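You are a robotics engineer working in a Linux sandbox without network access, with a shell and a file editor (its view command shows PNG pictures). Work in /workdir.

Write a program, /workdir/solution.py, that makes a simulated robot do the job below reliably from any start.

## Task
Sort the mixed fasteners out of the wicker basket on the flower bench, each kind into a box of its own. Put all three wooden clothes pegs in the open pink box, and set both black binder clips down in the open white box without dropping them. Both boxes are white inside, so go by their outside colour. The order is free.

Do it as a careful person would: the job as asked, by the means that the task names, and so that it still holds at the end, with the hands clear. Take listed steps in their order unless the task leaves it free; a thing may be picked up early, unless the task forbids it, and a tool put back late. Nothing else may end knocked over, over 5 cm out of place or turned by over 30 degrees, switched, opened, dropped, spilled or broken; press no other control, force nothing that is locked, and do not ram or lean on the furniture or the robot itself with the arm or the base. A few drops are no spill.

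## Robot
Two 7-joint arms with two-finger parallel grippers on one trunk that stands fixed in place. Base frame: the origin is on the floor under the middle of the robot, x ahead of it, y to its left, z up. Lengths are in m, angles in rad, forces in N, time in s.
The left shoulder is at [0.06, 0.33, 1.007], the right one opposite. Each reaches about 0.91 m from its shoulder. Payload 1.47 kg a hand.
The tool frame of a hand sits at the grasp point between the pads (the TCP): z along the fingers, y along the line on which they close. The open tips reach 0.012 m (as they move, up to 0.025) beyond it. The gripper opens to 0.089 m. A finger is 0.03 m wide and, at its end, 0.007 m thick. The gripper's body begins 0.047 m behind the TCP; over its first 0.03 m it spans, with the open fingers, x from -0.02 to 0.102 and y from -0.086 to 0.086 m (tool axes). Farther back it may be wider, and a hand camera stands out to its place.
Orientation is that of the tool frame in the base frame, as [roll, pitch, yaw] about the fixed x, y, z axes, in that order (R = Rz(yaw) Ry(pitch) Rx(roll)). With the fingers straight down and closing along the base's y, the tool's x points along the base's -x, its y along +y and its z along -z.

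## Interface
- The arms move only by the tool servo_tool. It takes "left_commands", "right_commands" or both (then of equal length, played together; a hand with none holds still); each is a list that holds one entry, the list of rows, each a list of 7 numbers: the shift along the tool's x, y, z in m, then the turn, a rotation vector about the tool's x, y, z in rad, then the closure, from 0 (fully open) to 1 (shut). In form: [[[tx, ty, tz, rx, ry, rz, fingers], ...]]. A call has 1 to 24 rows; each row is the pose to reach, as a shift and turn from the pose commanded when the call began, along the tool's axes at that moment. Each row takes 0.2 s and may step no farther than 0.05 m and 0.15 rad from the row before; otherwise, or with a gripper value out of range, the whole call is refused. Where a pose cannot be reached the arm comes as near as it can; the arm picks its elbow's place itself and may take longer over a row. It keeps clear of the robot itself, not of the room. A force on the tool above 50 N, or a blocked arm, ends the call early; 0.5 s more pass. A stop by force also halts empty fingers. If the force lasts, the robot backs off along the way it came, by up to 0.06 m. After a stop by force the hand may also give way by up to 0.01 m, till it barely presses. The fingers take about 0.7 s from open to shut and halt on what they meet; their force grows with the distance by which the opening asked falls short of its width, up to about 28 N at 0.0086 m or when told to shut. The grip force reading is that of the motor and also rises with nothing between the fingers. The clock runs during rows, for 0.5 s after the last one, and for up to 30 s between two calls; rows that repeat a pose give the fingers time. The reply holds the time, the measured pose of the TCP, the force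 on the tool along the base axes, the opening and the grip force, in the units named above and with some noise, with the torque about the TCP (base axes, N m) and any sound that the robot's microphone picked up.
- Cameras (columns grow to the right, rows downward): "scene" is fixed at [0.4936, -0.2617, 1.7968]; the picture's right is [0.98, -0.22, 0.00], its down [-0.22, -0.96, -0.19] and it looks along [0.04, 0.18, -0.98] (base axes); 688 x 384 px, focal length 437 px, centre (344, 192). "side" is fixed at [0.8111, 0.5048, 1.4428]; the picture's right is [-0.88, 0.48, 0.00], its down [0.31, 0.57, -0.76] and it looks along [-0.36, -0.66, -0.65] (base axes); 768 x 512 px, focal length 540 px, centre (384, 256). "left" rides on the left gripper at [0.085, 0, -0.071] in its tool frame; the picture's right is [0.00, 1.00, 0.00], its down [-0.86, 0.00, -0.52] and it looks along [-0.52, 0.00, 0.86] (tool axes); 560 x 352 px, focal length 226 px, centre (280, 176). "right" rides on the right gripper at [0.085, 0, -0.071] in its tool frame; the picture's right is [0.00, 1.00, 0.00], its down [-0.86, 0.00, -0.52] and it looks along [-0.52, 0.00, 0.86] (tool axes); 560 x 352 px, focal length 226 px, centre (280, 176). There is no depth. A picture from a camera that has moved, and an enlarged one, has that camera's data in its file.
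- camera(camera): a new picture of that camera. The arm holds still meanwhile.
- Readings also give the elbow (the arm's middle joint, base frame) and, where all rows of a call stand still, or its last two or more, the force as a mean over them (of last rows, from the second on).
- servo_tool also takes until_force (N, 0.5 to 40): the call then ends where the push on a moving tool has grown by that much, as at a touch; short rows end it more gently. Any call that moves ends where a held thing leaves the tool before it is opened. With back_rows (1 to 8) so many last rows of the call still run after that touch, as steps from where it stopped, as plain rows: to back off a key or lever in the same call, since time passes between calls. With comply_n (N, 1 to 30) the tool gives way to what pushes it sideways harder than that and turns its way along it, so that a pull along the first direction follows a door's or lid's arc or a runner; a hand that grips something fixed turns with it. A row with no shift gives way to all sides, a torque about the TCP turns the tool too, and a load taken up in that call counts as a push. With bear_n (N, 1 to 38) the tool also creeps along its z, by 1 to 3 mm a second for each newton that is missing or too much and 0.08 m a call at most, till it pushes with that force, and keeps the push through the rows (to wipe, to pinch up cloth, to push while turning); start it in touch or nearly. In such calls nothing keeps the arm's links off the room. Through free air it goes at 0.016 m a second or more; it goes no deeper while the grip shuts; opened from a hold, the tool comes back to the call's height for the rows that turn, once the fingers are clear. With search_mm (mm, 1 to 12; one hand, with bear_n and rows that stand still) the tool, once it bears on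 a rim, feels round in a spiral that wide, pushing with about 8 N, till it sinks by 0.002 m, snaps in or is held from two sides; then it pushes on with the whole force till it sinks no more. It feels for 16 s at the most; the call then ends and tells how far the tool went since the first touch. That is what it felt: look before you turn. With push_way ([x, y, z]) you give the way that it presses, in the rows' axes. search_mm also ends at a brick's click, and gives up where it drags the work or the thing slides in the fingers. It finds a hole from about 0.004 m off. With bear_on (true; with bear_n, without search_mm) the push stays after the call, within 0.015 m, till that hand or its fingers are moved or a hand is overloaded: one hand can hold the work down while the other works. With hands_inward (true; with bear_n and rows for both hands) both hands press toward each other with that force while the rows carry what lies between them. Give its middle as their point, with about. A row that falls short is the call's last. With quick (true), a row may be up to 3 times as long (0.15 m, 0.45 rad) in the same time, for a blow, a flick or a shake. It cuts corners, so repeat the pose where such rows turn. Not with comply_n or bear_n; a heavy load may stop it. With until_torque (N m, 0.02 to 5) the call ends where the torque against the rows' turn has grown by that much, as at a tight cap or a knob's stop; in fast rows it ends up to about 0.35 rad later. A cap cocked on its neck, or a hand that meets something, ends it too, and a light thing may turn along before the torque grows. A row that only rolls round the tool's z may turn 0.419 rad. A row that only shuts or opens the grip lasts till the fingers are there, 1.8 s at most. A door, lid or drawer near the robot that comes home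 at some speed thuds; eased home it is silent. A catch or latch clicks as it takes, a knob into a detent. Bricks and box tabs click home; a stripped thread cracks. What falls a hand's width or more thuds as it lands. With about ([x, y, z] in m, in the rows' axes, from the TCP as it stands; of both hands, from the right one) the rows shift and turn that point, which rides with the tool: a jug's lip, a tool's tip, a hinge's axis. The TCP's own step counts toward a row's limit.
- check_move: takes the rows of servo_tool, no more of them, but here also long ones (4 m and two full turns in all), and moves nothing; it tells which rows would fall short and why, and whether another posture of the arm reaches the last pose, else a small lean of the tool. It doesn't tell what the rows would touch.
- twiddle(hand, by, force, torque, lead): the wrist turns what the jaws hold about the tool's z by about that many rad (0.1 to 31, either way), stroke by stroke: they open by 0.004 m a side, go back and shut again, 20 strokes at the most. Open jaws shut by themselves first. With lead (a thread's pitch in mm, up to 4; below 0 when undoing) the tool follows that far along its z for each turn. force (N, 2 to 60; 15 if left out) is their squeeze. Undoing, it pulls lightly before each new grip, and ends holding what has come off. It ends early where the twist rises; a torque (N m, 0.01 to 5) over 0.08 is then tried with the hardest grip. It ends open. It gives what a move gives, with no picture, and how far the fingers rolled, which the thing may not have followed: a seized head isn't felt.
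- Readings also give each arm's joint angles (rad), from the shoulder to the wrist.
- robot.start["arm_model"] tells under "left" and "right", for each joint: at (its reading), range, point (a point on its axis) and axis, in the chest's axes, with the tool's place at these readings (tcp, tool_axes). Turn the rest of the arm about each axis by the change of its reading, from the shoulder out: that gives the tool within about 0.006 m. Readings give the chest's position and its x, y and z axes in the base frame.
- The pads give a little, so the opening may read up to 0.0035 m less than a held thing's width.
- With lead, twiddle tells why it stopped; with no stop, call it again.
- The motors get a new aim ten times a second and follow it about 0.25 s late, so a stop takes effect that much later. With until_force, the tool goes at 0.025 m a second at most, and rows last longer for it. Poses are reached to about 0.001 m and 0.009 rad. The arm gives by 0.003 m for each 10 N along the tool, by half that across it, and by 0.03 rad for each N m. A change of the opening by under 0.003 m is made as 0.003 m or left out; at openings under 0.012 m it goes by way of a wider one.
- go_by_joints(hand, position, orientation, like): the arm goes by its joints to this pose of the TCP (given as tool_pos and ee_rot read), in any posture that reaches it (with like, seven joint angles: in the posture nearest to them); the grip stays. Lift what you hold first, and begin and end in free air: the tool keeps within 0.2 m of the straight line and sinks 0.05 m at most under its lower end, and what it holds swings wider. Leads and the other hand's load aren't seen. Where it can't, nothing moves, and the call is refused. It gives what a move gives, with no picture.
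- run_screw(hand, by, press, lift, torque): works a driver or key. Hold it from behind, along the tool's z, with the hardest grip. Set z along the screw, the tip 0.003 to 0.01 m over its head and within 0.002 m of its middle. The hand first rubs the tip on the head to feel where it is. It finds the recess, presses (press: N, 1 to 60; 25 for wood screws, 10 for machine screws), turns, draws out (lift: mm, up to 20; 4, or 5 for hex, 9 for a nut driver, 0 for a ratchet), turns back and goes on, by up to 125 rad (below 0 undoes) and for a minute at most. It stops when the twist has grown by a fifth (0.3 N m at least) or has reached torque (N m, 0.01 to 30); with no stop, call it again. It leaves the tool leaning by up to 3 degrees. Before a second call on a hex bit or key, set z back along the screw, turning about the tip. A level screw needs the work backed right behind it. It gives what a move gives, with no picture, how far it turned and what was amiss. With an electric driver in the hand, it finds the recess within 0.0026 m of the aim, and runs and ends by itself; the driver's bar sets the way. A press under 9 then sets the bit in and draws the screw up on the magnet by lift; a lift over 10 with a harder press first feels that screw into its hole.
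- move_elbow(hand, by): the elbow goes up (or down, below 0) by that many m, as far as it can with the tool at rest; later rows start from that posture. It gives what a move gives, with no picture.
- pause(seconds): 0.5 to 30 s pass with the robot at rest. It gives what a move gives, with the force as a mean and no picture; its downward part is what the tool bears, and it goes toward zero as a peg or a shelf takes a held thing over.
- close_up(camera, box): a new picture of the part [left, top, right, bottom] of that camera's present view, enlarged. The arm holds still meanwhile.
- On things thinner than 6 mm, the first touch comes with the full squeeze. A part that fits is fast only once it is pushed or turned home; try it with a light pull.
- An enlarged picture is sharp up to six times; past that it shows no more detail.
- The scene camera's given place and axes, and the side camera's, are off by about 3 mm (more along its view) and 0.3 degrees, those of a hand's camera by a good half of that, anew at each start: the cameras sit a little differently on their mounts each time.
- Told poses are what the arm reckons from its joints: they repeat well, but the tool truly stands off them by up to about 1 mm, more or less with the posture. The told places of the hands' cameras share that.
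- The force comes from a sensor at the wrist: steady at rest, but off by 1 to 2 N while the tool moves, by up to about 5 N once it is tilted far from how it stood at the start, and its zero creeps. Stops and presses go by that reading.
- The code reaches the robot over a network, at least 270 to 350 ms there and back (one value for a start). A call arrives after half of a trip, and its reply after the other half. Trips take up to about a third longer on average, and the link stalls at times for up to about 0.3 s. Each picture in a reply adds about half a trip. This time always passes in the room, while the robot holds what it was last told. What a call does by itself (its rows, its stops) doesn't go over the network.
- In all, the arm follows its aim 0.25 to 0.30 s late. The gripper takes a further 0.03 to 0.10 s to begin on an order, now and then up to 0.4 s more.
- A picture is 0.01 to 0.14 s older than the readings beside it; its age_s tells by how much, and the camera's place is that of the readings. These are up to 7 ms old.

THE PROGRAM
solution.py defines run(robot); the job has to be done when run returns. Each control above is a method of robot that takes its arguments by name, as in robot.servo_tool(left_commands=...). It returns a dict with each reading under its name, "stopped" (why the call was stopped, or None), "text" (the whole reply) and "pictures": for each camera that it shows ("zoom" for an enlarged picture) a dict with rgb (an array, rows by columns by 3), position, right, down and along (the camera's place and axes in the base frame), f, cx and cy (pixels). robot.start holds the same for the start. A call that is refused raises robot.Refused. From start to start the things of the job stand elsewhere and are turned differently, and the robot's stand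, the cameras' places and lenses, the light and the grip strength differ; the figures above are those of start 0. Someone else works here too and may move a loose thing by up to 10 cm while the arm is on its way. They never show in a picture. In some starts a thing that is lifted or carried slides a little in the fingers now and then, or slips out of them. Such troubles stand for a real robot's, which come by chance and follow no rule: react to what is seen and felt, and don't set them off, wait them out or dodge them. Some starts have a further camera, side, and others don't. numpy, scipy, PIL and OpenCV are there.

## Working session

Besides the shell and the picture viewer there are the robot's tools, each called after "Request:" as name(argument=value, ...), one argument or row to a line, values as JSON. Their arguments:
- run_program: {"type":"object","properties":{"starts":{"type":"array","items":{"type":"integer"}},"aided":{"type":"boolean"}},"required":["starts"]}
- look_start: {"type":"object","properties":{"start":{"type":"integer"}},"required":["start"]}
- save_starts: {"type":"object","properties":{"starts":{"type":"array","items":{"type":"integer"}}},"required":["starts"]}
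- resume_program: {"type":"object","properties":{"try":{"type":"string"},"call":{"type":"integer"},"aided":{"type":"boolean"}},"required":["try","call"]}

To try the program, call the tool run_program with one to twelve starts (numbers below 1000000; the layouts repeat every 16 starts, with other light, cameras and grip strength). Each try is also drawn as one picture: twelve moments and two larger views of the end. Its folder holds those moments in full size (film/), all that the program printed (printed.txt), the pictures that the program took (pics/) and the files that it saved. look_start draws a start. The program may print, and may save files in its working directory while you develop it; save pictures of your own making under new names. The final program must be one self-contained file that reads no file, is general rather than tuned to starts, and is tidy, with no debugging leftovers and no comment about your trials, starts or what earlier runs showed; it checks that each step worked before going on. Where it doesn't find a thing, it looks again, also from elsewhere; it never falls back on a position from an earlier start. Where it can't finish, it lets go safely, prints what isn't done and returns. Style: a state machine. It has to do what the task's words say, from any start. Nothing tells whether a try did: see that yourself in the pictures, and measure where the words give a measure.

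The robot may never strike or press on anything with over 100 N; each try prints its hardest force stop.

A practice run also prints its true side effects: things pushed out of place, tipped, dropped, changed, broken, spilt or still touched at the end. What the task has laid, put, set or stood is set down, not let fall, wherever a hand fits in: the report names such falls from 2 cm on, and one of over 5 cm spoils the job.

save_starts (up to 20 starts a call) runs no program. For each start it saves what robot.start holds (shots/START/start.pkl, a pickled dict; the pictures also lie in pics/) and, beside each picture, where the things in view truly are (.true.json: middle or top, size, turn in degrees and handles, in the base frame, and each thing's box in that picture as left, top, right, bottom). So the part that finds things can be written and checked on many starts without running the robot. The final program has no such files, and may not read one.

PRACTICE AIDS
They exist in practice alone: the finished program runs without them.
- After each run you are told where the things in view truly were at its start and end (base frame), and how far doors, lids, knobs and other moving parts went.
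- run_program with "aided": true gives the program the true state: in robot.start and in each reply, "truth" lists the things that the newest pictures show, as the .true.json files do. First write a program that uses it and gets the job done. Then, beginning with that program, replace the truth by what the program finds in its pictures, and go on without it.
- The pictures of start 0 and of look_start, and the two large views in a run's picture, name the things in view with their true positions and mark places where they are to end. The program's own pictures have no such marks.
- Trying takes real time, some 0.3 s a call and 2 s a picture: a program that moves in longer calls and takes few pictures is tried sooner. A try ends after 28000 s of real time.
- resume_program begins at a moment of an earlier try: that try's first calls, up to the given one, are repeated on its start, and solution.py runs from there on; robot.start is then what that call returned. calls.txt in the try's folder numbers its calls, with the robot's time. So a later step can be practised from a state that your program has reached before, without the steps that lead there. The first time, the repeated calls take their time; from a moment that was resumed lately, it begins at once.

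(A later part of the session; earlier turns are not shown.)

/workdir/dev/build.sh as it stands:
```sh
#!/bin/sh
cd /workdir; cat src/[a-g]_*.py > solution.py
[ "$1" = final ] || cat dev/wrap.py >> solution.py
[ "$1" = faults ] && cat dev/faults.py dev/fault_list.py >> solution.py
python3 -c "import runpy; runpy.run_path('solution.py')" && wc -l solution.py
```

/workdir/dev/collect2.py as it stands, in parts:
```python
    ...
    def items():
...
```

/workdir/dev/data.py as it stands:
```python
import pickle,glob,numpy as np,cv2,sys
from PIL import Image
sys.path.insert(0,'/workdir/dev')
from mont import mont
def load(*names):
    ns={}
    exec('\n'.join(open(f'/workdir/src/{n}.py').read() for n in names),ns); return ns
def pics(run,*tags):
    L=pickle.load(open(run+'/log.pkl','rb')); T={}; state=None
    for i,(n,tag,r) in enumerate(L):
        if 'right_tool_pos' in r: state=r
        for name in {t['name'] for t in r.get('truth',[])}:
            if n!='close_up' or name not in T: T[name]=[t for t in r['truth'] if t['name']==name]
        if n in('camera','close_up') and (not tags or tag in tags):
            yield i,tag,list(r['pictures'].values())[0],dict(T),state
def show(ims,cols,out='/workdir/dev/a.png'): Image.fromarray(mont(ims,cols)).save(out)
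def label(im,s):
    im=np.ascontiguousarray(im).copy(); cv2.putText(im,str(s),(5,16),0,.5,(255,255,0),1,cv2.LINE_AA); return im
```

```bash
cd /workdir; cat dev/wrap.py dev/faults.py dev/fault_list.py dev/notes.py dev/pp.py dev/un.py; ls runs
```

```text
# ---- development wrapper: records every call
import pickle as _pickle


class _Recorder:
    def __init__(self, robot):
        self._robot, self.start, self.Refused = robot, robot.start, robot.Refused
        self.log, self.notes, self.tag = [("start", "", robot.start)], [], ""

    def __getattr__(self, name):
        def call(**k):
            try:
                r = getattr(self._robot, name)(**k)
            except self.Refused as e:
                print("REFUSED", self.tag, e)
                raise
            self.log.append((name, self.tag, dict(r, args={a: b for a, b in k.items() if "commands" not in a})))
            if r.get("stopped") and "as much as was asked" not in r["stopped"]:
                print("[%d] %s STOP" % (len(self.log) - 1, self.tag), r["stopped"][:40], r.get("right_tool_pos"))
            return r
        return call


def run(robot):
    rec = _Recorder(robot)
    job, trace = Job(rec), []
    if 'FAULTS' in globals(): _inject(job, rec)
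    def plain(i): return i and (i.where, "C" if i.kind is CLIP else "P" if i.kind is PEG else "V", i.xy.round(4).tolist(), round(float(np.degrees(i.yaw))), round(float(i.score), 2))
    def pose(q): return q and (q.p.round(4).tolist(), np.degrees(q.angles).round(1).tolist())
    for st in State:
        if st is State.DONE: continue
        def wrapped(f=getattr(job, st.name.lower()), name=st.name.lower()):
            rec.tag, first = name, len(rec.log)
            if name in ("survey", "grasp", "drag", "lower", "release", "search", "count"): trace.append(name[:2] + (plain(job.item)[1] if name in ("grasp", "drag") else ""))
            nxt = f()
            rec.notes.append(dict(state=name, first=first, last=len(rec.log) - 1, item=plain(job.item), items=[plain(i) for i in job.items], at=pose(job.arm.pose), width=job.arm.width,
                plan=job.plan and (*pose(job.plan.pose), round(job.plan.opening, 4)), target=pose(job.target), dest=job.destination, error=job.camera.error.tolist(), cast=job.camera.cast.tolist(),
                bins={k: (b.xy.round(4).tolist(), round(float(np.degrees(b.yaw)), 1)) for k, b in job.bins.items()}))
            return nxt
        setattr(job, st.name.lower(), wrapped)
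    try:
        job.run()
    finally:
        print(" ".join(trace).replace(" lo re", "+"))
        _pickle.dump(rec.log, open("log.pkl", "wb")); _pickle.dump(rec.notes, open("notes.pkl", "wb"))


# ---- development only: faults put in on purpose, to practise the recovery paths
import os as _os, re as _re


def _inject(job, rec):
    m = _re.search(r"start(\d+)", _os.getcwd())
    key = int(m.group(1)) if m else round(rec.start["right_tool_pos"][0] * 1e4)
    fault = FAULTS[key % len(FAULTS)] if not isinstance(FAULTS, dict) else FAULTS.get(key)
    print("fault", key, fault)
    if not fault: return
    what, kind, *a = fault
    state = {"drop": "carry", "shift": "carry", "late": "lower"}[what]
    plain, done = getattr(job, state), []
    def hooked():
        if done or (job.item.kind is CLIP) != (kind == "C"): return plain()
        done.append(1); arm = job.arm
        if what == "drop":
            where, uv, yaw, z = a
            if where == "runner":
                spots = [np.array([x, y, BENCH]) for x in np.arange(.44, .62, .02) for y in np.arange(-.42, -.08, .02)]
                p = min(spots, key=lambda p: abs(min(b.beyond_rim(p) for b in job.bins.values()) - uv))
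            else: p = job.bins[where].world(uv, 0.0)
            q = Pose(np.array([p[0], p[1], CARRY_Z]), unwound(rad(yaw), p), rad(15))
            arm.move(q); arm.move(q.at_height(z)); arm.grip(0.06); arm.rise(); arm.grip(0.0)
            return job.lost()
        name = job.destination; by = np.array(a[0])
        job.bins[name] = replace(job.bins[name], xy=job.bins[name].xy + by)
        for i in job.inside(name): i.xy = i.xy + by
        if what == "late":
            job.target = job.target.shifted((*by, 0)); arm.move(job.target.at_height(CARRY_Z))
        return plain()
    setattr(job, state, hooked)

FAULTS = [("drop", "C", "runner", 0.06, 40, 0.945), ("drop", "P", "runner", 0.02, 40, 0.945), ("drop", "C", "pink", (0.0, 0.01), 40, 0.945),
          ("drop", "P", "white", (0.01, 0.0), 60, 0.945), ("drop", "C", "basket", (0.135, 0.08), 60, 0.93), ("late", "C", (0.03, 0.02))]
import pickle,sys,glob,numpy as np
run=sorted(glob.glob('/workdir/runs/*'+sys.argv[1]))[-1]; only=sys.argv[2:]
N=pickle.load(open(run+'/notes.pkl','rb')); L=pickle.load(open(run+'/log.pkl','rb'))
for n in N:
    s=n['state']
    if only and s not in only: continue
    o=f"{n['first']}-{n['last']} {s} "; d=lambda k:((np.array(n['at'][0])-n[k][0])*1e3).round(1).tolist()
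    if s in('survey','calibrate'): o+=str(n['bins'])+str(np.round(n['error'],4))
    elif s in('check','inspect','count','search'): o+=' '.join(f'{i[0][0]}:{i[1]}{np.round(i[2],3).tolist()}{i[3]}/{i[4]}' for i in n['items'] if (i[0]=='basket')==(s=='inspect'))
    elif s in('choose','approach','drag'): o+=f"{n['item']} {n['plan'] and n['plan'][1:]}"
    elif s=='grasp': o+=f"w {n['width']}"
    elif s=='carry': o+=f"{n['dest']} {n['bins'].get(n['dest'])} {n['target']}"
    elif s=='lower': o+=f"off {d('target')} w {n['width']}"
    else: continue
    print(o)
import sys; sys.path.insert(0,'/workdir/dev')
from data import *
ims=[]; cache={}
for a in sys.argv[2:]:
    run,idx=a.split(':'); run=sorted(glob.glob('/workdir/runs/*'+run))[-1]
    L=cache.setdefault(run,None) or pickle.load(open(run+'/log.pkl','rb')); cache={run:L}
    for i in idx.split(','):
        while not L[int(i)][2].get('pictures') or L[int(i)][0] not in ('camera','close_up'): i=int(i)+1
        im=list(L[int(i)][2]['pictures'].values())[0]['rgb']; k=min(480/im.shape[1],302/im.shape[0])
        ims.append(label(cv2.resize(im,None,fx=k,fy=k,interpolation=cv2.INTER_AREA),f'{run[-3:]} {i} {L[int(i)][1]}'))
show(ims,int(sys.argv[1]))
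"""Helpers for unaided runs: rebuild views from a log."""
import sys,glob,pickle,time,types
sys.path.insert(0,'/workdir/dev')
from data import load,show,label,np,cv2
globals().update(load('a_model','b_plan','d_see','e_items','f_arm'))
class Run:
    def __init__(s,name):
        s.path=sorted(glob.glob('/workdir/runs/*'+name))[-1]; s.name=s.path.split('/')[-1]
        s.L=pickle.load(open(s.path+'/log.pkl','rb')); s.N=pickle.load(open(s.path+'/notes.pkl','rb'))
        cal=[n for n in s.N if n['state']=='calibrate'][-1]; s.error,s.cast=np.array(cal['error']),np.array(cal['cast'])
        s.bins={k:Bin(np.array(v[0]),rad(v[1]),BASKET if k=='basket' else BOX) for k,v in next(n for n in s.N if n['state']=='carry')['bins'].items()}
    def arm(s,i):
        while 'right_tool_pos' not in s.L[i][2]: i-=1
        return Arm(types.SimpleNamespace(start=s.L[i][2]),'right')
    def note(s,i): return next(n for n in s.N if n['first']<=i<=n['last'])
    def view(s,i,solids=()):
        c=Camera(s.arm(i)); c.error,c.cast=s.error,s.cast
        return c.as_view(list(s.L[i][2]['pictures'].values())[0],solids)
    def held(s,i):
        n=s.note(i); it=n['item']; k={'C':CLIP,'P':PEG,'V':PEG_ON_SIDE}[it[1]]
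        item=Item(np.array(it[2]),rad(it[3]),k,BASKET.floor,'basket'); g=Grasp(item,Pose(np.array(n['plan'][0]),*rad(n['plan'][1])),n['plan'][2])
        return s.arm(i).pose.carry(g.held_points())
    def calls(s,name,*tags): return [i for i,(n,t,r) in enumerate(s.L) if n==name and (not tags or t in tags)]
002_start0
003_start17
004_start0
004_start18
005_start0
005_start18
006_start18
007_start17
008_start17
009_start1
009_start3
009_start4
009_start6
009_start7
009_start9
010_start1
010_start3
010_start4
010_start6
011_start32
011_start33
011_start34
011_start35
011_start36
011_start37
011_start38
011_start39
012_start40
012_start41
012_start43
013_start50
014_start48
014_start49
014_start51
014_start52
014_start53
014_start54
014_start55
014_start56
015_start49
015_start57
015_start58
015_start59
015_start60
015_start61
015_start62
015_start63
016_start66
016_start67
016_start68
016_start69
016_start70
016_start71
```

```bash
cd /workdir; dev/build.sh; df -h . | tail -1; du -sh runs
```

```text
1331 solution.py
/dev/vda        252G  3.9G   78G   5% /
2.4G	runs
```

Request:
run_program(
  starts=[83,72,74,75,76,78],
)

```text
start 83: the program ran to its end; ended at 408 s after 154 calls; force stops 0; side effects: none; picture: runs/017_start83/film.png
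truly, at the start (base frame, m): clothes peg middle [0.575, 0.03, 0.751], turned -90.0 degrees; gift box middle [0.57, -0.436, 0.788], turned -20.0 degrees; clothes peg middle [0.635, -0.04, 0.751], turned -90.0 degrees; clothes peg middle [0.6, 0.11, 0.751], turned -90.0 degrees; binder clip middle [0.63, 0.045, 0.751], turned -90.0 degrees; gift box middle [0.52, -0.25, 0.788], turned -90.0 degrees; binder clip middle [0.58, -0.04, 0.751], turned -90.0 degrees; wicker basket middle [0.58, 0.05, 0.805], turned -90.0 degrees; clothes peg jaw middle [0.6, 0.105, 0.76], turned to -0.0 degrees (shut 0.0, open 17.0); clothes peg jaw middle [0.575, 0.025, 0.76], turned to -0.0 degrees (shut 0.0, open 17.0); binder clip jaw middle [0.63, 0.04, 0.761], turned to -0.0 degrees (shut 0.0, open 28.0); binder clip jaw middle [0.58, -0.045, 0.761], turned to -0.0 degrees (shut 0.0, open 28.0); clothes peg jaw middle [0.635, -0.045, 0.76], turned to -0.0 degrees (shut 0.0, open 17.0)
truly, at the end (base frame, m): clothes peg middle [0.59, -0.46, 0.747], turned -152.0 degrees; gift box middle [0.571, -0.438, 0.788], turned -20.0 degrees; clothes peg middle [0.588, -0.428, 0.747], turned -155.0 degrees; clothes peg middle [0.565, -0.406, 0.747], turned -158.0 degrees; binder clip middle [0.505, -0.249, 0.747], turned -97.0 degrees; gift box middle [0.523, -0.248, 0.788], turned -90.0 degrees; binder clip middle [0.552, -0.215, 0.747], turned -135.0 degrees; binder clip jaw middle [0.504, -0.253, 0.757], turned to -0.0 degrees (shut 0.0, open 28.0); binder clip jaw middle [0.549, -0.218, 0.757], turned to -0.0 degrees (shut 0.0, open 28.0); clothes peg jaw middle [0.562, -0.408, 0.756], turned to -0.0 degrees (shut 0.0, open 17.0); clothes peg jaw middle [0.584, -0.43, 0.756], turned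 to -0.0 degrees (shut 0.0, open 17.0); clothes peg jaw middle [0.586, -0.462, 0.756], turned to -0.0 degrees (shut 0.0, open 17.0); wicker basket middle [0.58, 0.05, 0.805], turned -90.0 degrees
truly, parts that move: clothes peg jaw turns from 0 (shut) to 17 (open) degrees: -0 at the start, -0 to -0 on the way, -0 at the end; clothes peg jaw turns from 0 (shut) to 17 (open) degrees: -0 at the start, -0 to -0 on the way, -0 at the end; binder clip jaw turns from 0 (shut) to 28 (open) degrees: -0 at the start, -0 to -0 on the way, -0 at the end; binder clip jaw turns from 0 (shut) to 28 (open) degrees: -0 at the start, -0 to -0 on the way, -0 at the end; clothes peg jaw turns from 0 (shut) to 17 (open) degrees: -0 at the start, -0 to -0 on the way, -0 at the end; tool drawer slides from 0 (shut) to 300 (open) mm: 0 at the start, 0 to 0 on the way, 0 at the end; ribbon drawer slides from 0 (shut) to 300 (open) mm: 0 at the start, 0 to 0 on the way, 0 at the end; clothes peg jaw turns from 0 (shut) to 17 (open) degrees: -0 at the start, -0 to -0 on the way, -0 at the end
[120] grasp STOP stopped in row 2 (right hand): the held  [0.6242, 0.0301, 0.7805]
Done: three pegs are in the pink box and two clips in the white one.
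su grP+ grP grP+ grC+ grP+ grC grC+ co

start 72: the program ran to its end; ended at 370 s after 142 calls; force stops 0; side effects: none; picture: runs/017_start72/film.png
truly, at the start (base frame, m): clothes peg middle [0.475, 0.08, 0.751], turned -90.0 degrees; gift box middle [0.525, -0.389, 0.788], turned -81.0 degrees; clothes peg middle [0.535, 0.01, 0.751], turned -90.0 degrees; clothes peg middle [0.5, 0.16, 0.751], turned -90.0 degrees; binder clip middle [0.53, 0.095, 0.751], turned -90.0 degrees; gift box middle [0.499, -0.173, 0.788], turned 167.0 degrees; binder clip middle [0.48, 0.01, 0.751], turned -90.0 degrees; wicker basket middle [0.48, 0.1, 0.805], turned -90.0 degrees; clothes peg jaw middle [0.475, 0.076, 0.76], turned to -0.0 degrees (shut 0.0, open 17.0); clothes peg jaw middle [0.5, 0.156, 0.76], turned to -0.0 degrees (shut 0.0, open 17.0); binder clip jaw middle [0.48, 0.006, 0.761], turned to -0.0 degrees (shut 0.0, open 28.0); binder clip jaw middle [0.53, 0.091, 0.761], turned to -0.0 degrees (shut 0.0, open 28.0); clothes peg jaw middle [0.535, 0.006, 0.76], turned to -0.0 degrees (shut 0.0, open 17.0)
truly, at the end (base frame, m): clothes peg middle [0.509, -0.364, 0.747], turned -127.0 degrees; gift box middle [0.525, -0.389, 0.788], turned -81.0 degrees; clothes peg middle [0.537, -0.372, 0.747], turned -126.0 degrees; clothes peg middle [0.555, -0.399, 0.747], turned -125.0 degrees; binder clip middle [0.494, -0.203, 0.747], turned 125.0 degrees; gift box middle [0.499, -0.173, 0.788], turned 167.0 degrees; binder clip middle [0.536, -0.152, 0.747], turned -150.0 degrees; binder clip jaw middle [0.491, -0.199, 0.757], turned to -0.0 degrees (shut 0.0, open 28.0); binder clip jaw middle [0.532, -0.155, 0.757], turned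 to -0.0 degrees (shut 0.0, open 28.0); clothes peg jaw middle [0.506, -0.367, 0.756], turned to -0.0 degrees (shut 0.0, open 17.0); clothes peg jaw middle [0.534, -0.375, 0.756], turned to -0.0 degrees (shut 0.0, open 17.0); wicker basket middle [0.48, 0.1, 0.805], turned -90.0 degrees; clothes peg jaw middle [0.553, -0.403, 0.756], turned to -0.0 degrees (shut 0.0, open 17.0); black paper offcut middle [0.757, -0.197, 0.744], its own corners [[0.683, -0.14, 0.756], [0.7, -0.254, 0.751], [0.825, -0.278, 0.741], [0.819, -0.115, 0.74]], 100% lying open
truly, parts that move: clothes peg jaw turns from 0 (shut) to 17 (open) degrees: -0 at the start, -0 to -0 on the way, -0 at the end; clothes peg jaw turns from 0 (shut) to 17 (open) degrees: -0 at the start, -0 to -0 on the way, -0 at the end; binder clip jaw turns from 0 (shut) to 28 (open) degrees: -0 at the start, -0 to -0 on the way, -0 at the end; binder clip jaw turns from 0 (shut) to 28 (open) degrees: -0 at the start, -0 to -0 on the way, -0 at the end; clothes peg jaw turns from 0 (shut) to 17 (open) degrees: -0 at the start, -0 to -0 on the way, -0 at the end; binder clip jaw turns from 0 (shut) to 28 (open) degrees: -0 at the start, -0 to -0 on the way, -0 at the end; tool drawer slides from 0 (shut) to 300 (open) mm: 0 at the start, 0 to 0 on the way, 0 at the end; ribbon drawer slides from 0 (shut) to 300 (open) mm: 0 at the start, 0 to 0 on the way, 0 at the end
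Done: three pegs are in the pink box and two clips in the white one.
su grP+ grP+ grC grP+ grC+ grC+ co

start 74: the program ran to its end; ended at 367 s after 141 calls; force stops 0; side effects: none; picture: runs/017_start74/film.png
truly, at the start (base frame, m): clothes peg middle [0.475, 0.08, 0.751], turned -90.0 degrees; gift box middle [0.563, -0.173, 0.788], turned -14.0 degrees; clothes peg middle [0.535, 0.01, 0.751], turned -90.0 degrees; clothes peg middle [0.5, 0.16, 0.751], turned -90.0 degrees; binder clip middle [0.53, 0.095, 0.751], turned -90.0 degrees; gift box middle [0.392, -0.357, 0.788], turned -172.0 degrees; binder clip middle [0.48, 0.01, 0.751], turned -90.0 degrees; wicker basket middle [0.48, 0.1, 0.805], turned -90.0 degrees; clothes peg jaw middle [0.5, 0.156, 0.76], turned to -0.0 degrees (shut 0.0, open 17.0); clothes peg jaw middle [0.475, 0.076, 0.76], turned to -0.0 degrees (shut 0.0, open 17.0); binder clip jaw middle [0.53, 0.091, 0.761], turned to -0.0 degrees (shut 0.0, open 28.0); binder clip jaw middle [0.48, 0.006, 0.761], turned to -0.0 degrees (shut 0.0, open 28.0); clothes peg jaw middle [0.535, 0.006, 0.76], turned to -0.0 degrees (shut 0.0, open 17.0)
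truly, at the end (base frame, m): clothes peg middle [0.587, -0.191, 0.747], turned -148.0 degrees; gift box middle [0.563, -0.173, 0.788], turned -14.0 degrees; clothes peg middle [0.559, -0.142, 0.747], turned -150.0 degrees; clothes peg middle [0.587, -0.158, 0.747], turned -150.0 degrees; binder clip middle [0.38, -0.377, 0.747], turned 57.0 degrees; gift box middle [0.392, -0.357, 0.788], turned -172.0 degrees; binder clip middle [0.419, -0.321, 0.747], turned -127.0 degrees; binder clip jaw middle [0.383, -0.374, 0.757], turned to -0.0 degrees (shut 0.0, open 28.0); binder clip jaw middle [0.417, -0.325, 0.757], turned to -0.0 degrees (shut 0.0, open 28.0); clothes peg jaw middle [0.584, -0.194, 0.756], turned to -0.0 degrees (shut 0.0, open 17.0); clothes peg jaw middle [0.556, -0.144, 0.756], turned to -0.0 degrees (shut 0.0, open 17.0); clothes peg jaw middle [0.583, -0.16, 0.756], turned to -0.0 degrees (shut 0.0, open 17.0)
truly, parts that move: clothes peg jaw turns from 0 (shut) to 17 (open) degrees: -0 at the start, -0 to -0 on the way, -0 at the end; clothes peg jaw turns from 0 (shut) to 17 (open) degrees: -0 at the start, -0 to -0 on the way, -0 at the end; binder clip jaw turns from 0 (shut) to 28 (open) degrees: -0 at the start, -0 to -0 on the way, -0 at the end; binder clip jaw turns from 0 (shut) to 28 (open) degrees: -0 at the start, -0 to -0 on the way, -0 at the end; clothes peg jaw turns from 0 (shut) to 17 (open) degrees: -0 at the start, -0 to -0 on the way, -0 at the end; binder clip jaw turns from 0 (shut) to 28 (open) degrees: -0 at the start, -0 to -0 on the way, -0 at the end; tool drawer slides from 0 (shut) to 300 (open) mm: 0 at the start, 0 to 0 on the way, 0 at the end; ribbon drawer slides from 0 (shut) to 300 (open) mm: 0 at the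 start, 0 to 0 on the way, 0 at the end
Done: three pegs are in the pink box and two clips in the white one.
su grP grP+ grC+ grP+ grC+ grP+ co

start 75: the program ran to its end; ended at 365 s after 141 calls; force stops 0; side effects: none; picture: runs/017_start75/film.png
truly, at the start (base frame, m): clothes peg middle [0.525, 0.08, 0.751], turned -90.0 degrees; gift box middle [0.63, -0.2, 0.788], turned -90.0 degrees; clothes peg middle [0.585, 0.01, 0.751], turned -90.0 degrees; clothes peg middle [0.55, 0.16, 0.751], turned -90.0 degrees; binder clip middle [0.58, 0.095, 0.751], turned -90.0 degrees; gift box middle [0.471, -0.372, 0.788], turned -94.0 degrees; binder clip middle [0.53, 0.01, 0.751], turned -90.0 degrees; wicker basket middle [0.53, 0.1, 0.805], turned -90.0 degrees; clothes peg jaw middle [0.525, 0.075, 0.76], turned to -0.0 degrees (shut 0.0, open 17.0); clothes peg jaw middle [0.55, 0.155, 0.76], turned to -0.0 degrees (shut 0.0, open 17.0); binder clip jaw middle [0.53, 0.005, 0.761], turned to -0.0 degrees (shut 0.0, open 28.0); binder clip jaw middle [0.58, 0.09, 0.761], turned to -0.0 degrees (shut 0.0, open 28.0); clothes peg jaw middle [0.585, 0.005, 0.76], turned to -0.0 degrees (shut 0.0, open 17.0)
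truly, at the end (base frame, m): clothes peg middle [0.656, -0.214, 0.747], turned -133.0 degrees; gift box middle [0.629, -0.199, 0.788], turned -90.0 degrees; clothes peg middle [0.641, -0.183, 0.747], turned -135.0 degrees; clothes peg middle [0.616, -0.171, 0.747], turned -137.0 degrees; binder clip middle [0.457, -0.388, 0.747], turned 43.0 degrees; gift box middle [0.471, -0.372, 0.788], turned -94.0 degrees; binder clip middle [0.504, -0.347, 0.747], turned -140.0 degrees; binder clip jaw middle [0.46, -0.385, 0.757], turned to -0.0 degrees (shut 0.0, open 28.0); binder clip jaw middle [0.5, -0.35, 0.757], turned to -0.0 degrees (shut 0.0, open 28.0); clothes peg jaw middle [0.613, -0.174, 0.756], turned to -0.0 degrees (shut 0.0, open 17.0); clothes peg jaw middle [0.653, -0.217, 0.756], turned to -0.0 degrees (shut 0.0, open 17.0); clothes peg jaw middle [0.638, -0.186, 0.756], turned to -0.0 degrees (shut 0.0, open 17.0)
truly, parts that move: clothes peg jaw turns from 0 (shut) to 17 (open) degrees: -0 at the start, -0 to -0 on the way, -0 at the end; clothes peg jaw turns from 0 (shut) to 17 (open) degrees: -0 at the start, -0 to -0 on the way, -0 at the end; binder clip jaw turns from 0 (shut) to 28 (open) degrees: -0 at the start, -0 to -0 on the way, -0 at the end; binder clip jaw turns from 0 (shut) to 28 (open) degrees: -0 at the start, -0 to -0 on the way, -0 at the end; clothes peg jaw turns from 0 (shut) to 17 (open) degrees: -0 at the start, -0 to -0 on the way, -0 at the end; binder clip jaw turns from 0 (shut) to 28 (open) degrees: -0 at the start, -0 to -0 on the way, -0 at the end; tool drawer slides from 0 (shut) to 300 (open) mm: 0 at the start, 0 to 0 on the way, 0 at the end; ribbon drawer slides from 0 (shut) to 300 (open) mm: 0 at the start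, 0 to 0 on the way, 0 at the end
Done: three pegs are in the pink box and two clips in the white one.
su grP+ grP+ grC grC+ grP+ grC+ co

start 76: the program ran to its end; ended at 327 s after 129 calls; force stops 0; side effects: none; picture: runs/017_start76/film.png
truly, at the start (base frame, m): clothes peg middle [0.525, 0.08, 0.751], turned -90.0 degrees; gift box middle [0.63, -0.2, 0.788], turned -90.0 degrees; clothes peg middle [0.585, 0.01, 0.751], turned -90.0 degrees; clothes peg middle [0.55, 0.16, 0.751], turned -90.0 degrees; binder clip middle [0.58, 0.095, 0.751], turned -90.0 degrees; gift box middle [0.477, -0.257, 0.788], turned -179.0 degrees; binder clip middle [0.53, 0.01, 0.751], turned -90.0 degrees; wicker basket middle [0.53, 0.1, 0.805], turned -90.0 degrees; clothes peg jaw middle [0.525, 0.076, 0.76], turned to -0.0 degrees (shut 0.0, open 17.0); clothes peg jaw middle [0.55, 0.156, 0.76], turned to -0.0 degrees (shut 0.0, open 17.0); binder clip jaw middle [0.53, 0.006, 0.761], turned to -0.0 degrees (shut 0.0, open 28.0); binder clip jaw middle [0.58, 0.091, 0.761], turned to -0.0 degrees (shut 0.0, open 28.0); clothes peg jaw middle [0.585, 0.006, 0.76], turned to -0.0 degrees (shut 0.0, open 17.0)
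truly, at the end (base frame, m): clothes peg middle [0.614, -0.171, 0.747], turned -136.0 degrees; gift box middle [0.629, -0.199, 0.788], turned -90.0 degrees; clothes peg middle [0.642, -0.183, 0.747], turned -135.0 degrees; clothes peg middle [0.655, -0.212, 0.747], turned -133.0 degrees; binder clip middle [0.45, -0.265, 0.747], turned -39.0 degrees; gift box middle [0.477, -0.257, 0.788], turned -179.0 degrees; binder clip middle [0.507, -0.224, 0.747], turned -133.0 degrees; binder clip jaw middle [0.454, -0.268, 0.757], turned to -0.0 degrees (shut 0.0, open 28.0); binder clip jaw middle [0.504, -0.227, 0.757], turned to -0.0 degrees (shut 0.0, open 28.0); clothes peg jaw middle [0.611, -0.174, 0.756], turned to -0.0 degrees (shut 0.0, open 17.0); clothes peg jaw middle [0.639, -0.186, 0.756], turned to -0.0 degrees (shut 0.0, open 17.0); clothes peg jaw middle [0.653, -0.215, 0.756], turned to -0.0 degrees (shut 0.0, open 17.0)
truly, parts that move: clothes peg jaw turns from 0 (shut) to 17 (open) degrees: -0 at the start, -0 to -0 on the way, -0 at the end; clothes peg jaw turns from 0 (shut) to 17 (open) degrees: -0 at the start, -0 to -0 on the way, -0 at the end; binder clip jaw turns from 0 (shut) to 28 (open) degrees: -0 at the start, -0 to -0 on the way, -0 at the end; binder clip jaw turns from 0 (shut) to 28 (open) degrees: -0 at the start, -0 to -0 on the way, -0 at the end; clothes peg jaw turns from 0 (shut) to 17 (open) degrees: -0 at the start, -0 to -0 on the way, -0 at the end; binder clip jaw turns from 0 (shut) to 28 (open) degrees: -0 at the start, -0 to -0 on the way, -0 at the end; tool drawer slides from 0 (shut) to 300 (open) mm: 0 at the start, 0 to 0 on the way, 0 at the end; ribbon drawer slides from 0 (shut) to 300 (open) mm: 0 at the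 start, 0 to 0 on the way, 0 at the end
Done: three pegs are in the pink box and two clips in the white one.
su grP+ grP+ grC+ grP+ grC+ co

start 78: the program ran to its end; ended at 326 s after 130 calls; force stops 0; side effects: none; picture: runs/017_start78/film.png
truly, at the start (base frame, m): clothes peg middle [0.475, 0.08, 0.751], turned -90.0 degrees; gift box middle [0.58, -0.2, 0.788], turned -90.0 degrees; clothes peg middle [0.535, 0.01, 0.751], turned -90.0 degrees; clothes peg middle [0.5, 0.16, 0.751], turned -90.0 degrees; binder clip middle [0.53, 0.095, 0.751], turned -90.0 degrees; gift box middle [0.551, -0.4, 0.788], turned -78.0 degrees; binder clip middle [0.48, 0.01, 0.751], turned -90.0 degrees; wicker basket middle [0.48, 0.1, 0.805], turned -90.0 degrees; clothes peg jaw middle [0.475, 0.076, 0.76], turned to -0.0 degrees (shut 0.0, open 17.0); clothes peg jaw middle [0.5, 0.156, 0.76], turned to -0.0 degrees (shut 0.0, open 17.0); binder clip jaw middle [0.53, 0.091, 0.761], turned to -0.0 degrees (shut 0.0, open 28.0); binder clip jaw middle [0.48, 0.006, 0.761], turned to -0.0 degrees (shut 0.0, open 28.0); clothes peg jaw middle [0.535, 0.006, 0.76], turned to -0.0 degrees (shut 0.0, open 17.0)
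truly, at the end (base frame, m): clothes peg middle [0.566, -0.173, 0.747], turned -137.0 degrees; gift box middle [0.58, -0.2, 0.788], turned -90.0 degrees; clothes peg middle [0.59, -0.184, 0.747], turned -134.0 degrees; clothes peg middle [0.606, -0.213, 0.747], turned -134.0 degrees; binder clip middle [0.542, -0.417, 0.747], turned 60.0 degrees; gift box middle [0.551, -0.4, 0.788], turned -78.0 degrees; binder clip middle [0.572, -0.363, 0.747], turned -123.0 degrees; binder clip jaw middle [0.544, -0.413, 0.757], turned to -0.0 degrees (shut 0.0, open 28.0); binder clip jaw middle [0.57, -0.367, 0.757], turned to -0.0 degrees (shut 0.0, open 28.0); clothes peg jaw middle [0.603, -0.216, 0.756], turned to -0.0 degrees (shut 0.0, open 17.0); clothes peg jaw middle [0.587, -0.187, 0.756], turned to -0.0 degrees (shut 0.0, open 17.0); clothes peg jaw middle [0.562, -0.176, 0.756], turned to -0.0 degrees (shut 0.0, open 17.0); gold wrapping sheet middle [0.737, -0.373, 0.747], its own corners [[0.649, -0.301, 0.75], [0.665, -0.462, 0.74], [0.824, -0.448, 0.74], [0.81, -0.284, 0.74]], 100% lying open; small grey offcut middle [0.79, -0.443, 0.747], its own corners [[0.767, -0.378, 0.754], [0.772, -0.446, 0.745], [0.812, -0.554, 0.741], [0.81, -0.393, 0.753]], 100% lying open
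truly, parts that move: clothes peg jaw turns from 0 (shut) to 17 (open) degrees: -0 at the start, -0 to -0 on the way, -0 at the end; clothes peg jaw turns from 0 (shut) to 17 (open) degrees: -0 at the start, -0 to -0 on the way, -0 at the end; binder clip jaw turns from 0 (shut) to 28 (open) degrees: -0 at the start, -0 to -0 on the way, -0 at the end; binder clip jaw turns from 0 (shut) to 28 (open) degrees: -0 at the start, -0 to -0 on the way, -0 at the end; clothes peg jaw turns from 0 (shut) to 17 (open) degrees: -0 at the start, -0 to -0 on the way, -0 at the end; binder clip jaw turns from 0 (shut) to 28 (open) degrees: -0 at the start, -0 to -0 on the way, -0 at the end; tool drawer slides from 0 (shut) to 300 (open) mm: 0 at the start, 0 to 0 on the way, 0 at the end; clothes peg jaw turns from 0 (shut) to 17 (open) degrees: -0 at the start, -0 to -0 on the way, -0 at the end
Done: three pegs are in the pink box and two clips in the white one.
su grP+ grP+ grC+ grP+ grC+ co
```

```bash
cd /workdir/dev; python3 - <<'E'
import pickle,glob,re
for r in sorted(glob.glob('/workdir/runs/017*')):
    L=pickle.load(open(r+'/log.pkl','rb'))
    print(r[-8:], L[1][0], L[1][2].get('left_tool_pos'), L[1][2].get('left_elbow'), L[1][2].get('stopped'))
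    for i,(n,t,x) in enumerate(L):
        tx=x.get('text','')
        for m in re.findall(r'[^\n]*(?:leant|hardest|thud|sound|heard)[^\n]*',tx): print('   ',i,t,m[:200])
E
python3 notes.py 017_start83 | tail -22
```

```text
_start72 go_by_joints [0.25, 0.3604, 1.1599] [-0.13, 0.3111, 1.2361] None
_start74 go_by_joints [0.2498, 0.3603, 1.1602] [-0.1309, 0.3118, 1.2351] None
_start75 go_by_joints [0.2497, 0.3604, 1.1599] [-0.1298, 0.3119, 1.235] None
_start76 go_by_joints [0.25, 0.3602, 1.1602] [-0.1289, 0.313, 1.2359] None
_start78 go_by_joints [0.2496, 0.3604, 1.1598] [-0.1299, 0.3128, 1.2357] None
_start83 go_by_joints [0.2503, 0.3603, 1.1605] [-0.1301, 0.312, 1.236] None
89-91 inspect b:P[0.635, -0.038]89/0.94 b:C[0.629, 0.032]87/0.8
92-91 choose ('basket', 'P', [0.6346, -0.0376], 89, 0.94) ([88.6, 5.0, -12.0], np.float64(0.022))
92-94 approach ('basket', 'P', [0.635, -0.0386], 90, 0.94) ([89.7, 5.0, -12.0], np.float64(0.022))
95-99 grasp w 0.0095
100-102 carry pink ([0.5722, -0.4366], 70.3) ([0.5839, -0.4311, 0.7804], [25.3, 15.0, 0.0])
103-105 lower off [0.7, 0.1, -0.2] w 0.0095
108-110 check w:C[0.538, -0.228]45/0.82 p:P[0.587, -0.428]-156/0.94 p:P[0.566, -0.406]-156/0.86 p:P[0.59, -0.459]-152/0.83
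111-113 inspect b:C[0.628, 0.032]87/0.75
114-113 choose ('basket', 'C', [0.6282, 0.0316], 87, 0.75) ([86.6, 15.0, -9.0], np.float64(0.041))
114-116 approach ('basket', 'C', [0.6284, 0.0336], 87, 0.66) ([86.6, 15.0, -9.0], np.float64(0.041))
117-122 grasp w 0.0
123-122 check w:C[0.538, -0.228]45/0.82 p:P[0.587, -0.428]-156/0.94 p:P[0.566, -0.406]-156/0.86 p:P[0.59, -0.459]-152/0.83
123-125 inspect b:C[0.665, 0.058]175/0.4
126-125 choose ('basket', 'C', [0.6646, 0.0584], 175, 0.4) ([-5.0, 20.0, 0.0], np.float64(0.044))
126-128 approach ('basket', 'C', [0.6679, 0.059], 180, 0.39) ([-0.0, 15.0, 0.0], np.float64(0.044))
129-133 grasp w 0.0327
134-136 carry white ([0.5206, -0.2506], -0.0) ([0.5139, -0.2654, 0.7788], [-45.0, 5.0, -14.0])
137-139 lower off [0.4, -0.3, -4.4] w 0.0327
142-144 check p:P[0.587, -0.428]-156/0.94 p:P[0.566, -0.406]-156/0.86 p:P[0.59, -0.459]-152/0.83 w:C[0.504, -0.263]83/0.87 w:C[0.542, -0.225]46/0.8
145-147 inspect 
148-147 choose ('basket', 'C', [0.6679, 0.059], 180, 0.39) ([-0.0, 15.0, 0.0], np.float64(0.044))
148-153 count p:P[0.588, -0.428]-156/0.88 p:P[0.567, -0.406]-156/0.84 p:P[0.592, -0.459]-153/0.82 w:C[0.542, -0.226]46/0.83 w:C[0.504, -0.263]83/0.72
```

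View /workdir/runs/017_start83/film.png

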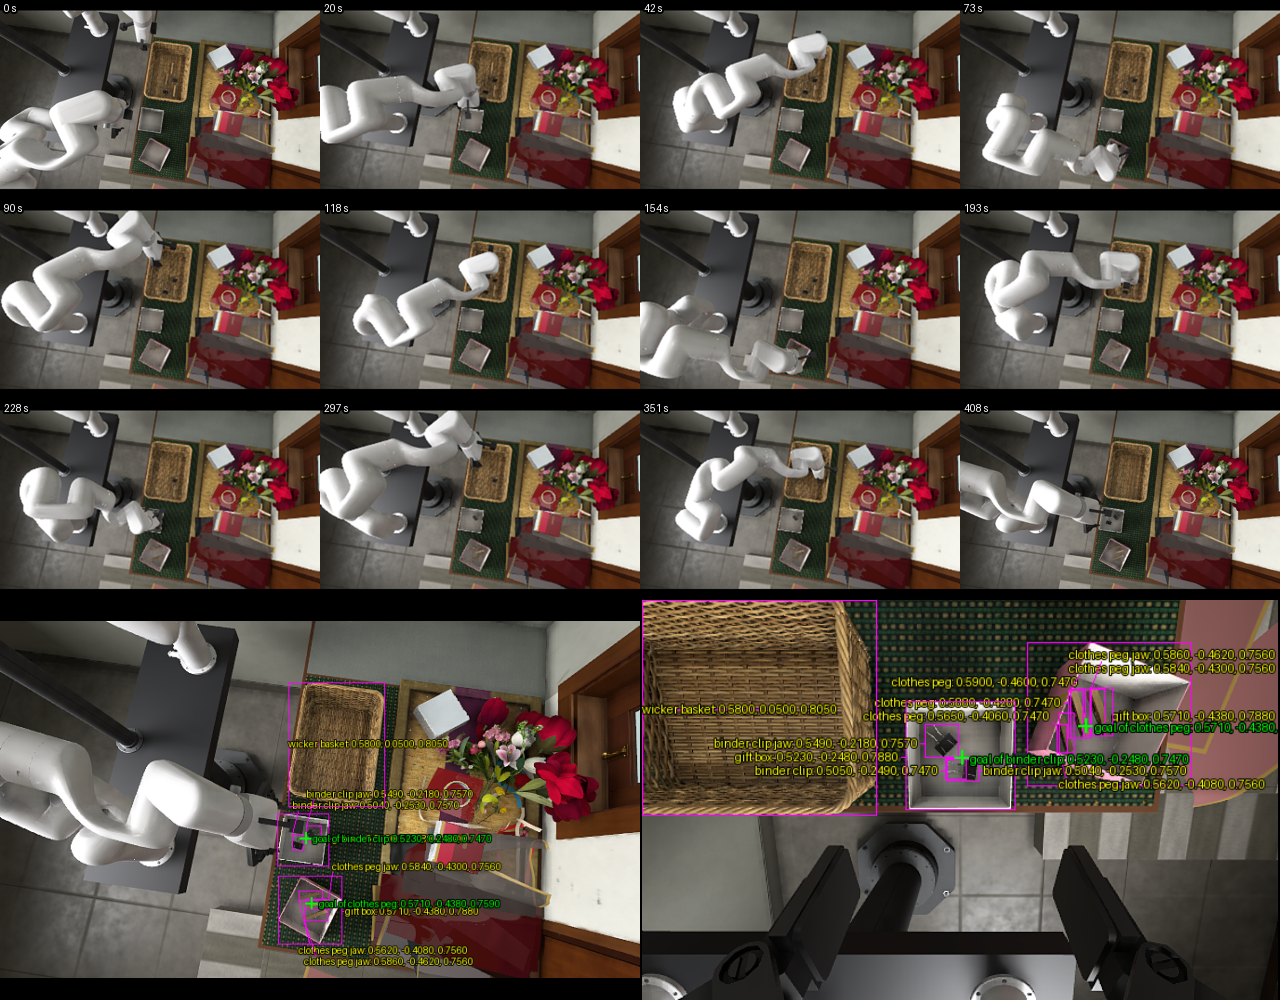

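```bash
cd /workdir/dev; python3 - <<'E'
import pickle,glob,re
r='/workdir/runs/017_start83'
L=pickle.load(open(r+'/log.pkl','rb')); N=pickle.load(open(r+'/notes.pkl','rb'))
for i in range(116,123):
    n,t,x=L[i]; print(i,n,t,x.get('t'),x.get('right_tool_pos'),x.get('right_width'),x.get('right_grip_force'),x.get('right_contact_force'),x.get('stopped'),x.get('args'))
print([n['plan'] for n in N if n['first']==117])
print(L[120][2]['text'][:1500])
r='/workdir/runs/013_start50'
L=pickle.load(open(r+'/log.pkl','rb'))
for i,(n,t,x) in enumerate(L):
    if x.get('stopped') and 'left the tool' in x['stopped']:
        for j in range(i-2,i+2):
            n,t,x=L[j]; print(j,n,t,x.get('t'),x.get('right_tool_pos'),x.get('right_width'),x.get('right_grip_force'),x.get('right_contact_force'),x.get('stopped'),x.get('args'))
E
python3 pp.py 3 017_start83:116,124,125,128
```

```text
116 close_up approach None None None None None None {'camera': 'right', 'box': [194.71918839856596, 102.99043559090666, 318.0804551385955, 219.46290363562616]}
117 servo_tool grasp 312.9 [0.6212, 0.0297, 0.9452] 0.041 0.0 [0.5, 0.3, -0.2] None {}
118 servo_tool grasp 319.2 [0.6201, 0.0312, 0.8104] 0.041 0.0 [0.5, -0.1, 0.0] None {'until_force': 5}
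119 servo_tool grasp 321.9 [0.6245, 0.0306, 0.7813] 0.041 0.1 [0.1, 0.1, 0.0] None {'until_force': 4}
120 servo_tool grasp 323.3 [0.6242, 0.0301, 0.7805] 0.0 14.8 [-0.1, 0.1, -0.1] stopped in row 2 (right hand): the held thing left the tool; the commanded pose is now the measured one {}
121 pause grasp 325.2 [0.6242, 0.0302, 0.7806] 0.0 15.5 [0.2, 0.1, -0.2] None {'seconds': 1.0}
122 servo_tool grasp 327.9 [0.6241, 0.0295, 0.9442] 0.0 14.8 [0.0, 0.3, -0.3] None {}
[([0.6243, 0.0301, 0.7808], [86.6, 15.0, -9.0], np.float64(0.041))]
t: 323.3
left_tool_pos: [0.2504, 0.3601, 1.1603]
left_ee_rot: [-3.142, -0.002, -2.344]
left_contact_force: [-0.5, -0.4, -0.2]
left_mean force: [-0.43, -0.46, -0.1]
left_moment: [0.06, -0.09, 0.0]
left_width: 0.0889
left_grip_force: 0.0
left_joint angles: [-0.093, -0.869, -0.028, 2.154, -0.021, 1.859, -2.461]
left_elbow: [-0.129, 0.3139, 1.2359]
right_tool_pos: [0.6242, 0.0301, 0.7805]
right_ee_rot: [2.981, -0.26, 1.552]
right_contact_force: [-0.1, 0.1, -0.1]
right_mean force: [0.09, 0.1, 0.09]
right_moment: [-0.03, -0.03, 0.01]
right_width: 0.0
right_grip_force: 14.8
right_joint angles: [-2.227, -0.805, 2.686, 1.59, 0.768, 0.639, -1.489]
right_elbow: [0.2269, -0.1509, 1.176]
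right joints allow a turn about the tool's z of: [4.712, -1.745]
chest position: [0.0001, 0.0, 1.0069]
chest axes: [[1.0, 0.0, 0.0], [0.0, 1.0, 0.0], [0.0, 0.0, 1.0]]
stopped in row 2 (right hand): the held thing left the tool; the commanded pose is now the measured one
111 servo_tool grasp 295.1 [0.5759, 0.0779, 0.7804] 0.032 27.9 [-0.4, 0.5, -0.1] None {}
112 servo_tool grasp 297.4 [0.5724, 0.0774, 0.9453] 0.032 27.8 [-0.2, 0.6, -0.2] None {}
113 servo_tool carry 299.8 [0.5459, -0.025, 0.945] 0.0 15.8 [-0.1, 0.4, 0.0] stopped in row 7 (right hand): the held thing left the tool; the commanded pose is now the measured one {}
114 pause carry 301.8 [0.5461, -0.0253, 0.9448] 0.0 16.1 [0.1, 0.1, -0.3] None {'seconds': 1.0}
```

View /workdir/dev/a.png

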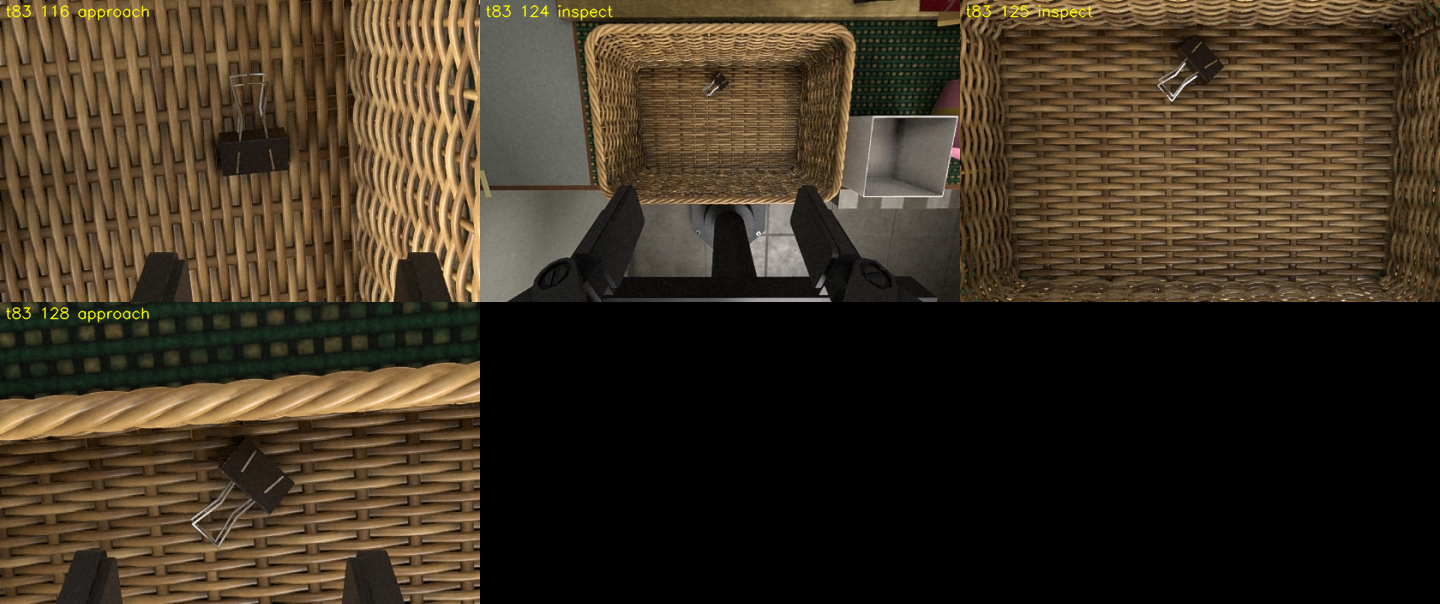

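```bash
cd /workdir/dev; python3 - <<'E'
import pickle,glob,re,numpy as np,os
from collections import Counter
rows=[]
for r in sorted(glob.glob('/workdir/runs/01[3-7]*')):
    if not os.path.exists(r+'/notes.pkl'): continue
    N=pickle.load(open(r+'/notes.pkl','rb'))
    for n in N:
        if n['state']=='grasp' and n['item'][1]=='C':
            rows.append((r[-11:],n['first'],n['plan'][1][1],n['plan'][1][2],round(float(n['plan'][2]),4),round(((n['plan'][1][0]-n['item'][3])+180)%360-180),n['width'],n['item'][4], n['plan'][0][2]))
c=Counter((x[2],abs(x[3]),x[4],abs(x[5])//10*10) for x in rows)
for k,v in sorted(c.items()): print(k,v,[x[6] for x in rows if (x[2],abs(x[3]),x[4],abs(x[5])//10*10)==k][:14])
print([x for x in rows if abs(x[6]-0.032)>0.0012])
E
cat t_un_maps.py; cat ../runs/017_start83/calls.txt | sed -n 115,124p | cut -c1-200
```

```text
(0.0, 0.0, 0.044, 0) 29 [0.032, 0.032, 0.0319, 0.0319, 0.0323, 0.0318, 0.032, 0.032, 0.0321, 0.0319, 0.032, 0.0319, 0.0319, 0.032]
(0.0, 12.0, 0.041, 0) 1 [0.0333]
(0.0, 12.0, 0.044, 0) 24 [0.0327, 0.0328, 0.0332, 0.0329, 0.0328, 0.0333, 0.0332, 0.0327, 0.0332, 0.0333, 0.0329, 0.0331, 0.0326, 0.0333]
(10.0, 9.0, 0.041, 0) 1 [0.0324]
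(15.0, 0.0, 0.044, 0) 1 [0.0319]
(15.0, 0.0, 0.044, 180) 1 [0.0327]
(15.0, 6.0, 0.044, 0) 1 [0.0323]
(15.0, 9.0, 0.041, 0) 4 [0.032, 0.0325, 0.0324, 0.0]
(20.0, 0.0, 0.044, 0) 1 [0.0324]
(25.0, 6.0, 0.044, 0) 1 [0.0319]
[('014_start48', 86, 0.0, -12.0, 0.041, 0, 0.0333, 0.68, 0.7787), ('014_start55', 110, 0.0, -12.0, 0.044, 0, 0.0333, 0.69, 0.779), ('015_start58', 115, 0.0, -12.0, 0.044, 0, 0.0333, 0.65, 0.779), ('015_start62', 104, 0.0, -12.0, 0.044, 0, 0.0333, 0.65, 0.779), ('015_start63', 106, 0.0, -12.0, 0.044, 0, 0.0333, 0.68, 0.779), ('016_start66', 103, 0.0, -12.0, 0.044, 0, 0.0333, 0.69, 0.779), ('016_start67', 103, 0.0, -12.0, 0.044, 0, 0.0333, 0.65, 0.779), ('016_start69', 105, 0.0, -12.0, 0.044, 0, 0.0333, 0.62, 0.779), ('016_start71', 116, 0.0, -12.0, 0.044, 0, 0.0333, 0.72, 0.779), ('017_start72', 62, 0.0, 0.0, 0.044, 0, 0.0, 0.72, 0.7736), ('017_start75', 60, 0.0, 0.0, 0.044, 0, 0.0, 0.77, 0.7736), ('017_start75', 115, 0.0, -12.0, 0.044, 0, 0.0333, 0.67, 0.779), ('017_start78', 104, 0.0, -12.0, 0.044, 0, 0.0333, 0.64, 0.779), ('017_start83', 117, 15.0, -9.0, 0.041, 0, 0.0, 0.66, 0.7808)]
from t_un_items import *
ims=[]
for a in sys.argv[2:]:
    name,i=a.split(':'); R=Run(name); v,k,b=setup(R,int(i)); h=np.add(b.shape.half_floor,.012)
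    rgb,seen=v.sample(b.world(grid(*np.round(h,3),.0005),b.shape.floor+.008)); M=cues(rgb,seen,k!='basket')
    ims.append(label(rgb.clip(0,255).astype(np.uint8),a[-7:]))
    m=np.stack([M[n] for n in (sys.argv[1].split(',')*3)[:3]],-1); ims.append(cv2.resize((m*255).clip(0,255).astype(np.uint8),rgb.shape[1::-1]))
show(ims,4)
115 309.1 s camera
116 309.7 s close_up
117 312.9 s servo_tool
118 319.2 s servo_tool
119 321.9 s servo_tool
120 323.3 s servo_tool
121 325.2 s pause
122 327.9 s servo_tool
123 331.8 s servo_tool
124 332.1 s camera
```

```bash
cd /workdir; python3 - <<'E'
import json,glob
f=sorted(glob.glob('shots/*/pics/*.true.json'))
for g in f[:40]:
    d=json.load(open(g))
    d=d if isinstance(d,list) else d.get('things',d)
    c=[x for x in d if 'clip' in json.dumps(x)]
    if len(c)>=3: print(g); [print(x) for x in c]; break
E
cd dev; python3 pp.py 3 017_start83:101,135,149 017_start72:80,120
```

```text
shots/0/pics/000_left.true.json
{'name': 'binder clip', 'centre': [0.63, 0.095, 0.751], 'size': [0.05, 0.032, 0.008], 'yaw': -90.0, 'tilt': 0, 'foot_top_z': [0.747, 0.756], 'box': [255, 209, 275, 219]}
{'name': 'binder clip', 'centre': [0.58, 0.01, 0.751], 'size': [0.05, 0.032, 0.008], 'yaw': -90.0, 'tilt': 0, 'foot_top_z': [0.747, 0.756], 'box': [214, 191, 236, 203]}
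{'name': 'binder clip jaw', 'centre': [0.58, 0.006, 0.761], 'moves': 'turns', 'axis': [-1.0, 0.0, 0.0], 'pivot': [0.58, 0.004, 0.755], 'now': -0.0, 'shut_open': [0.0, 28.0], 'box': [212, 192, 234, 207]}
{'name': 'binder clip jaw', 'centre': [0.63, 0.091, 0.761], 'moves': 'turns', 'axis': [-1.0, 0.0, 0.0], 'pivot': [0.63, 0.089, 0.755], 'now': -0.0, 'shut_open': [0.0, 28.0], 'box': [253, 210, 274, 224]}
```

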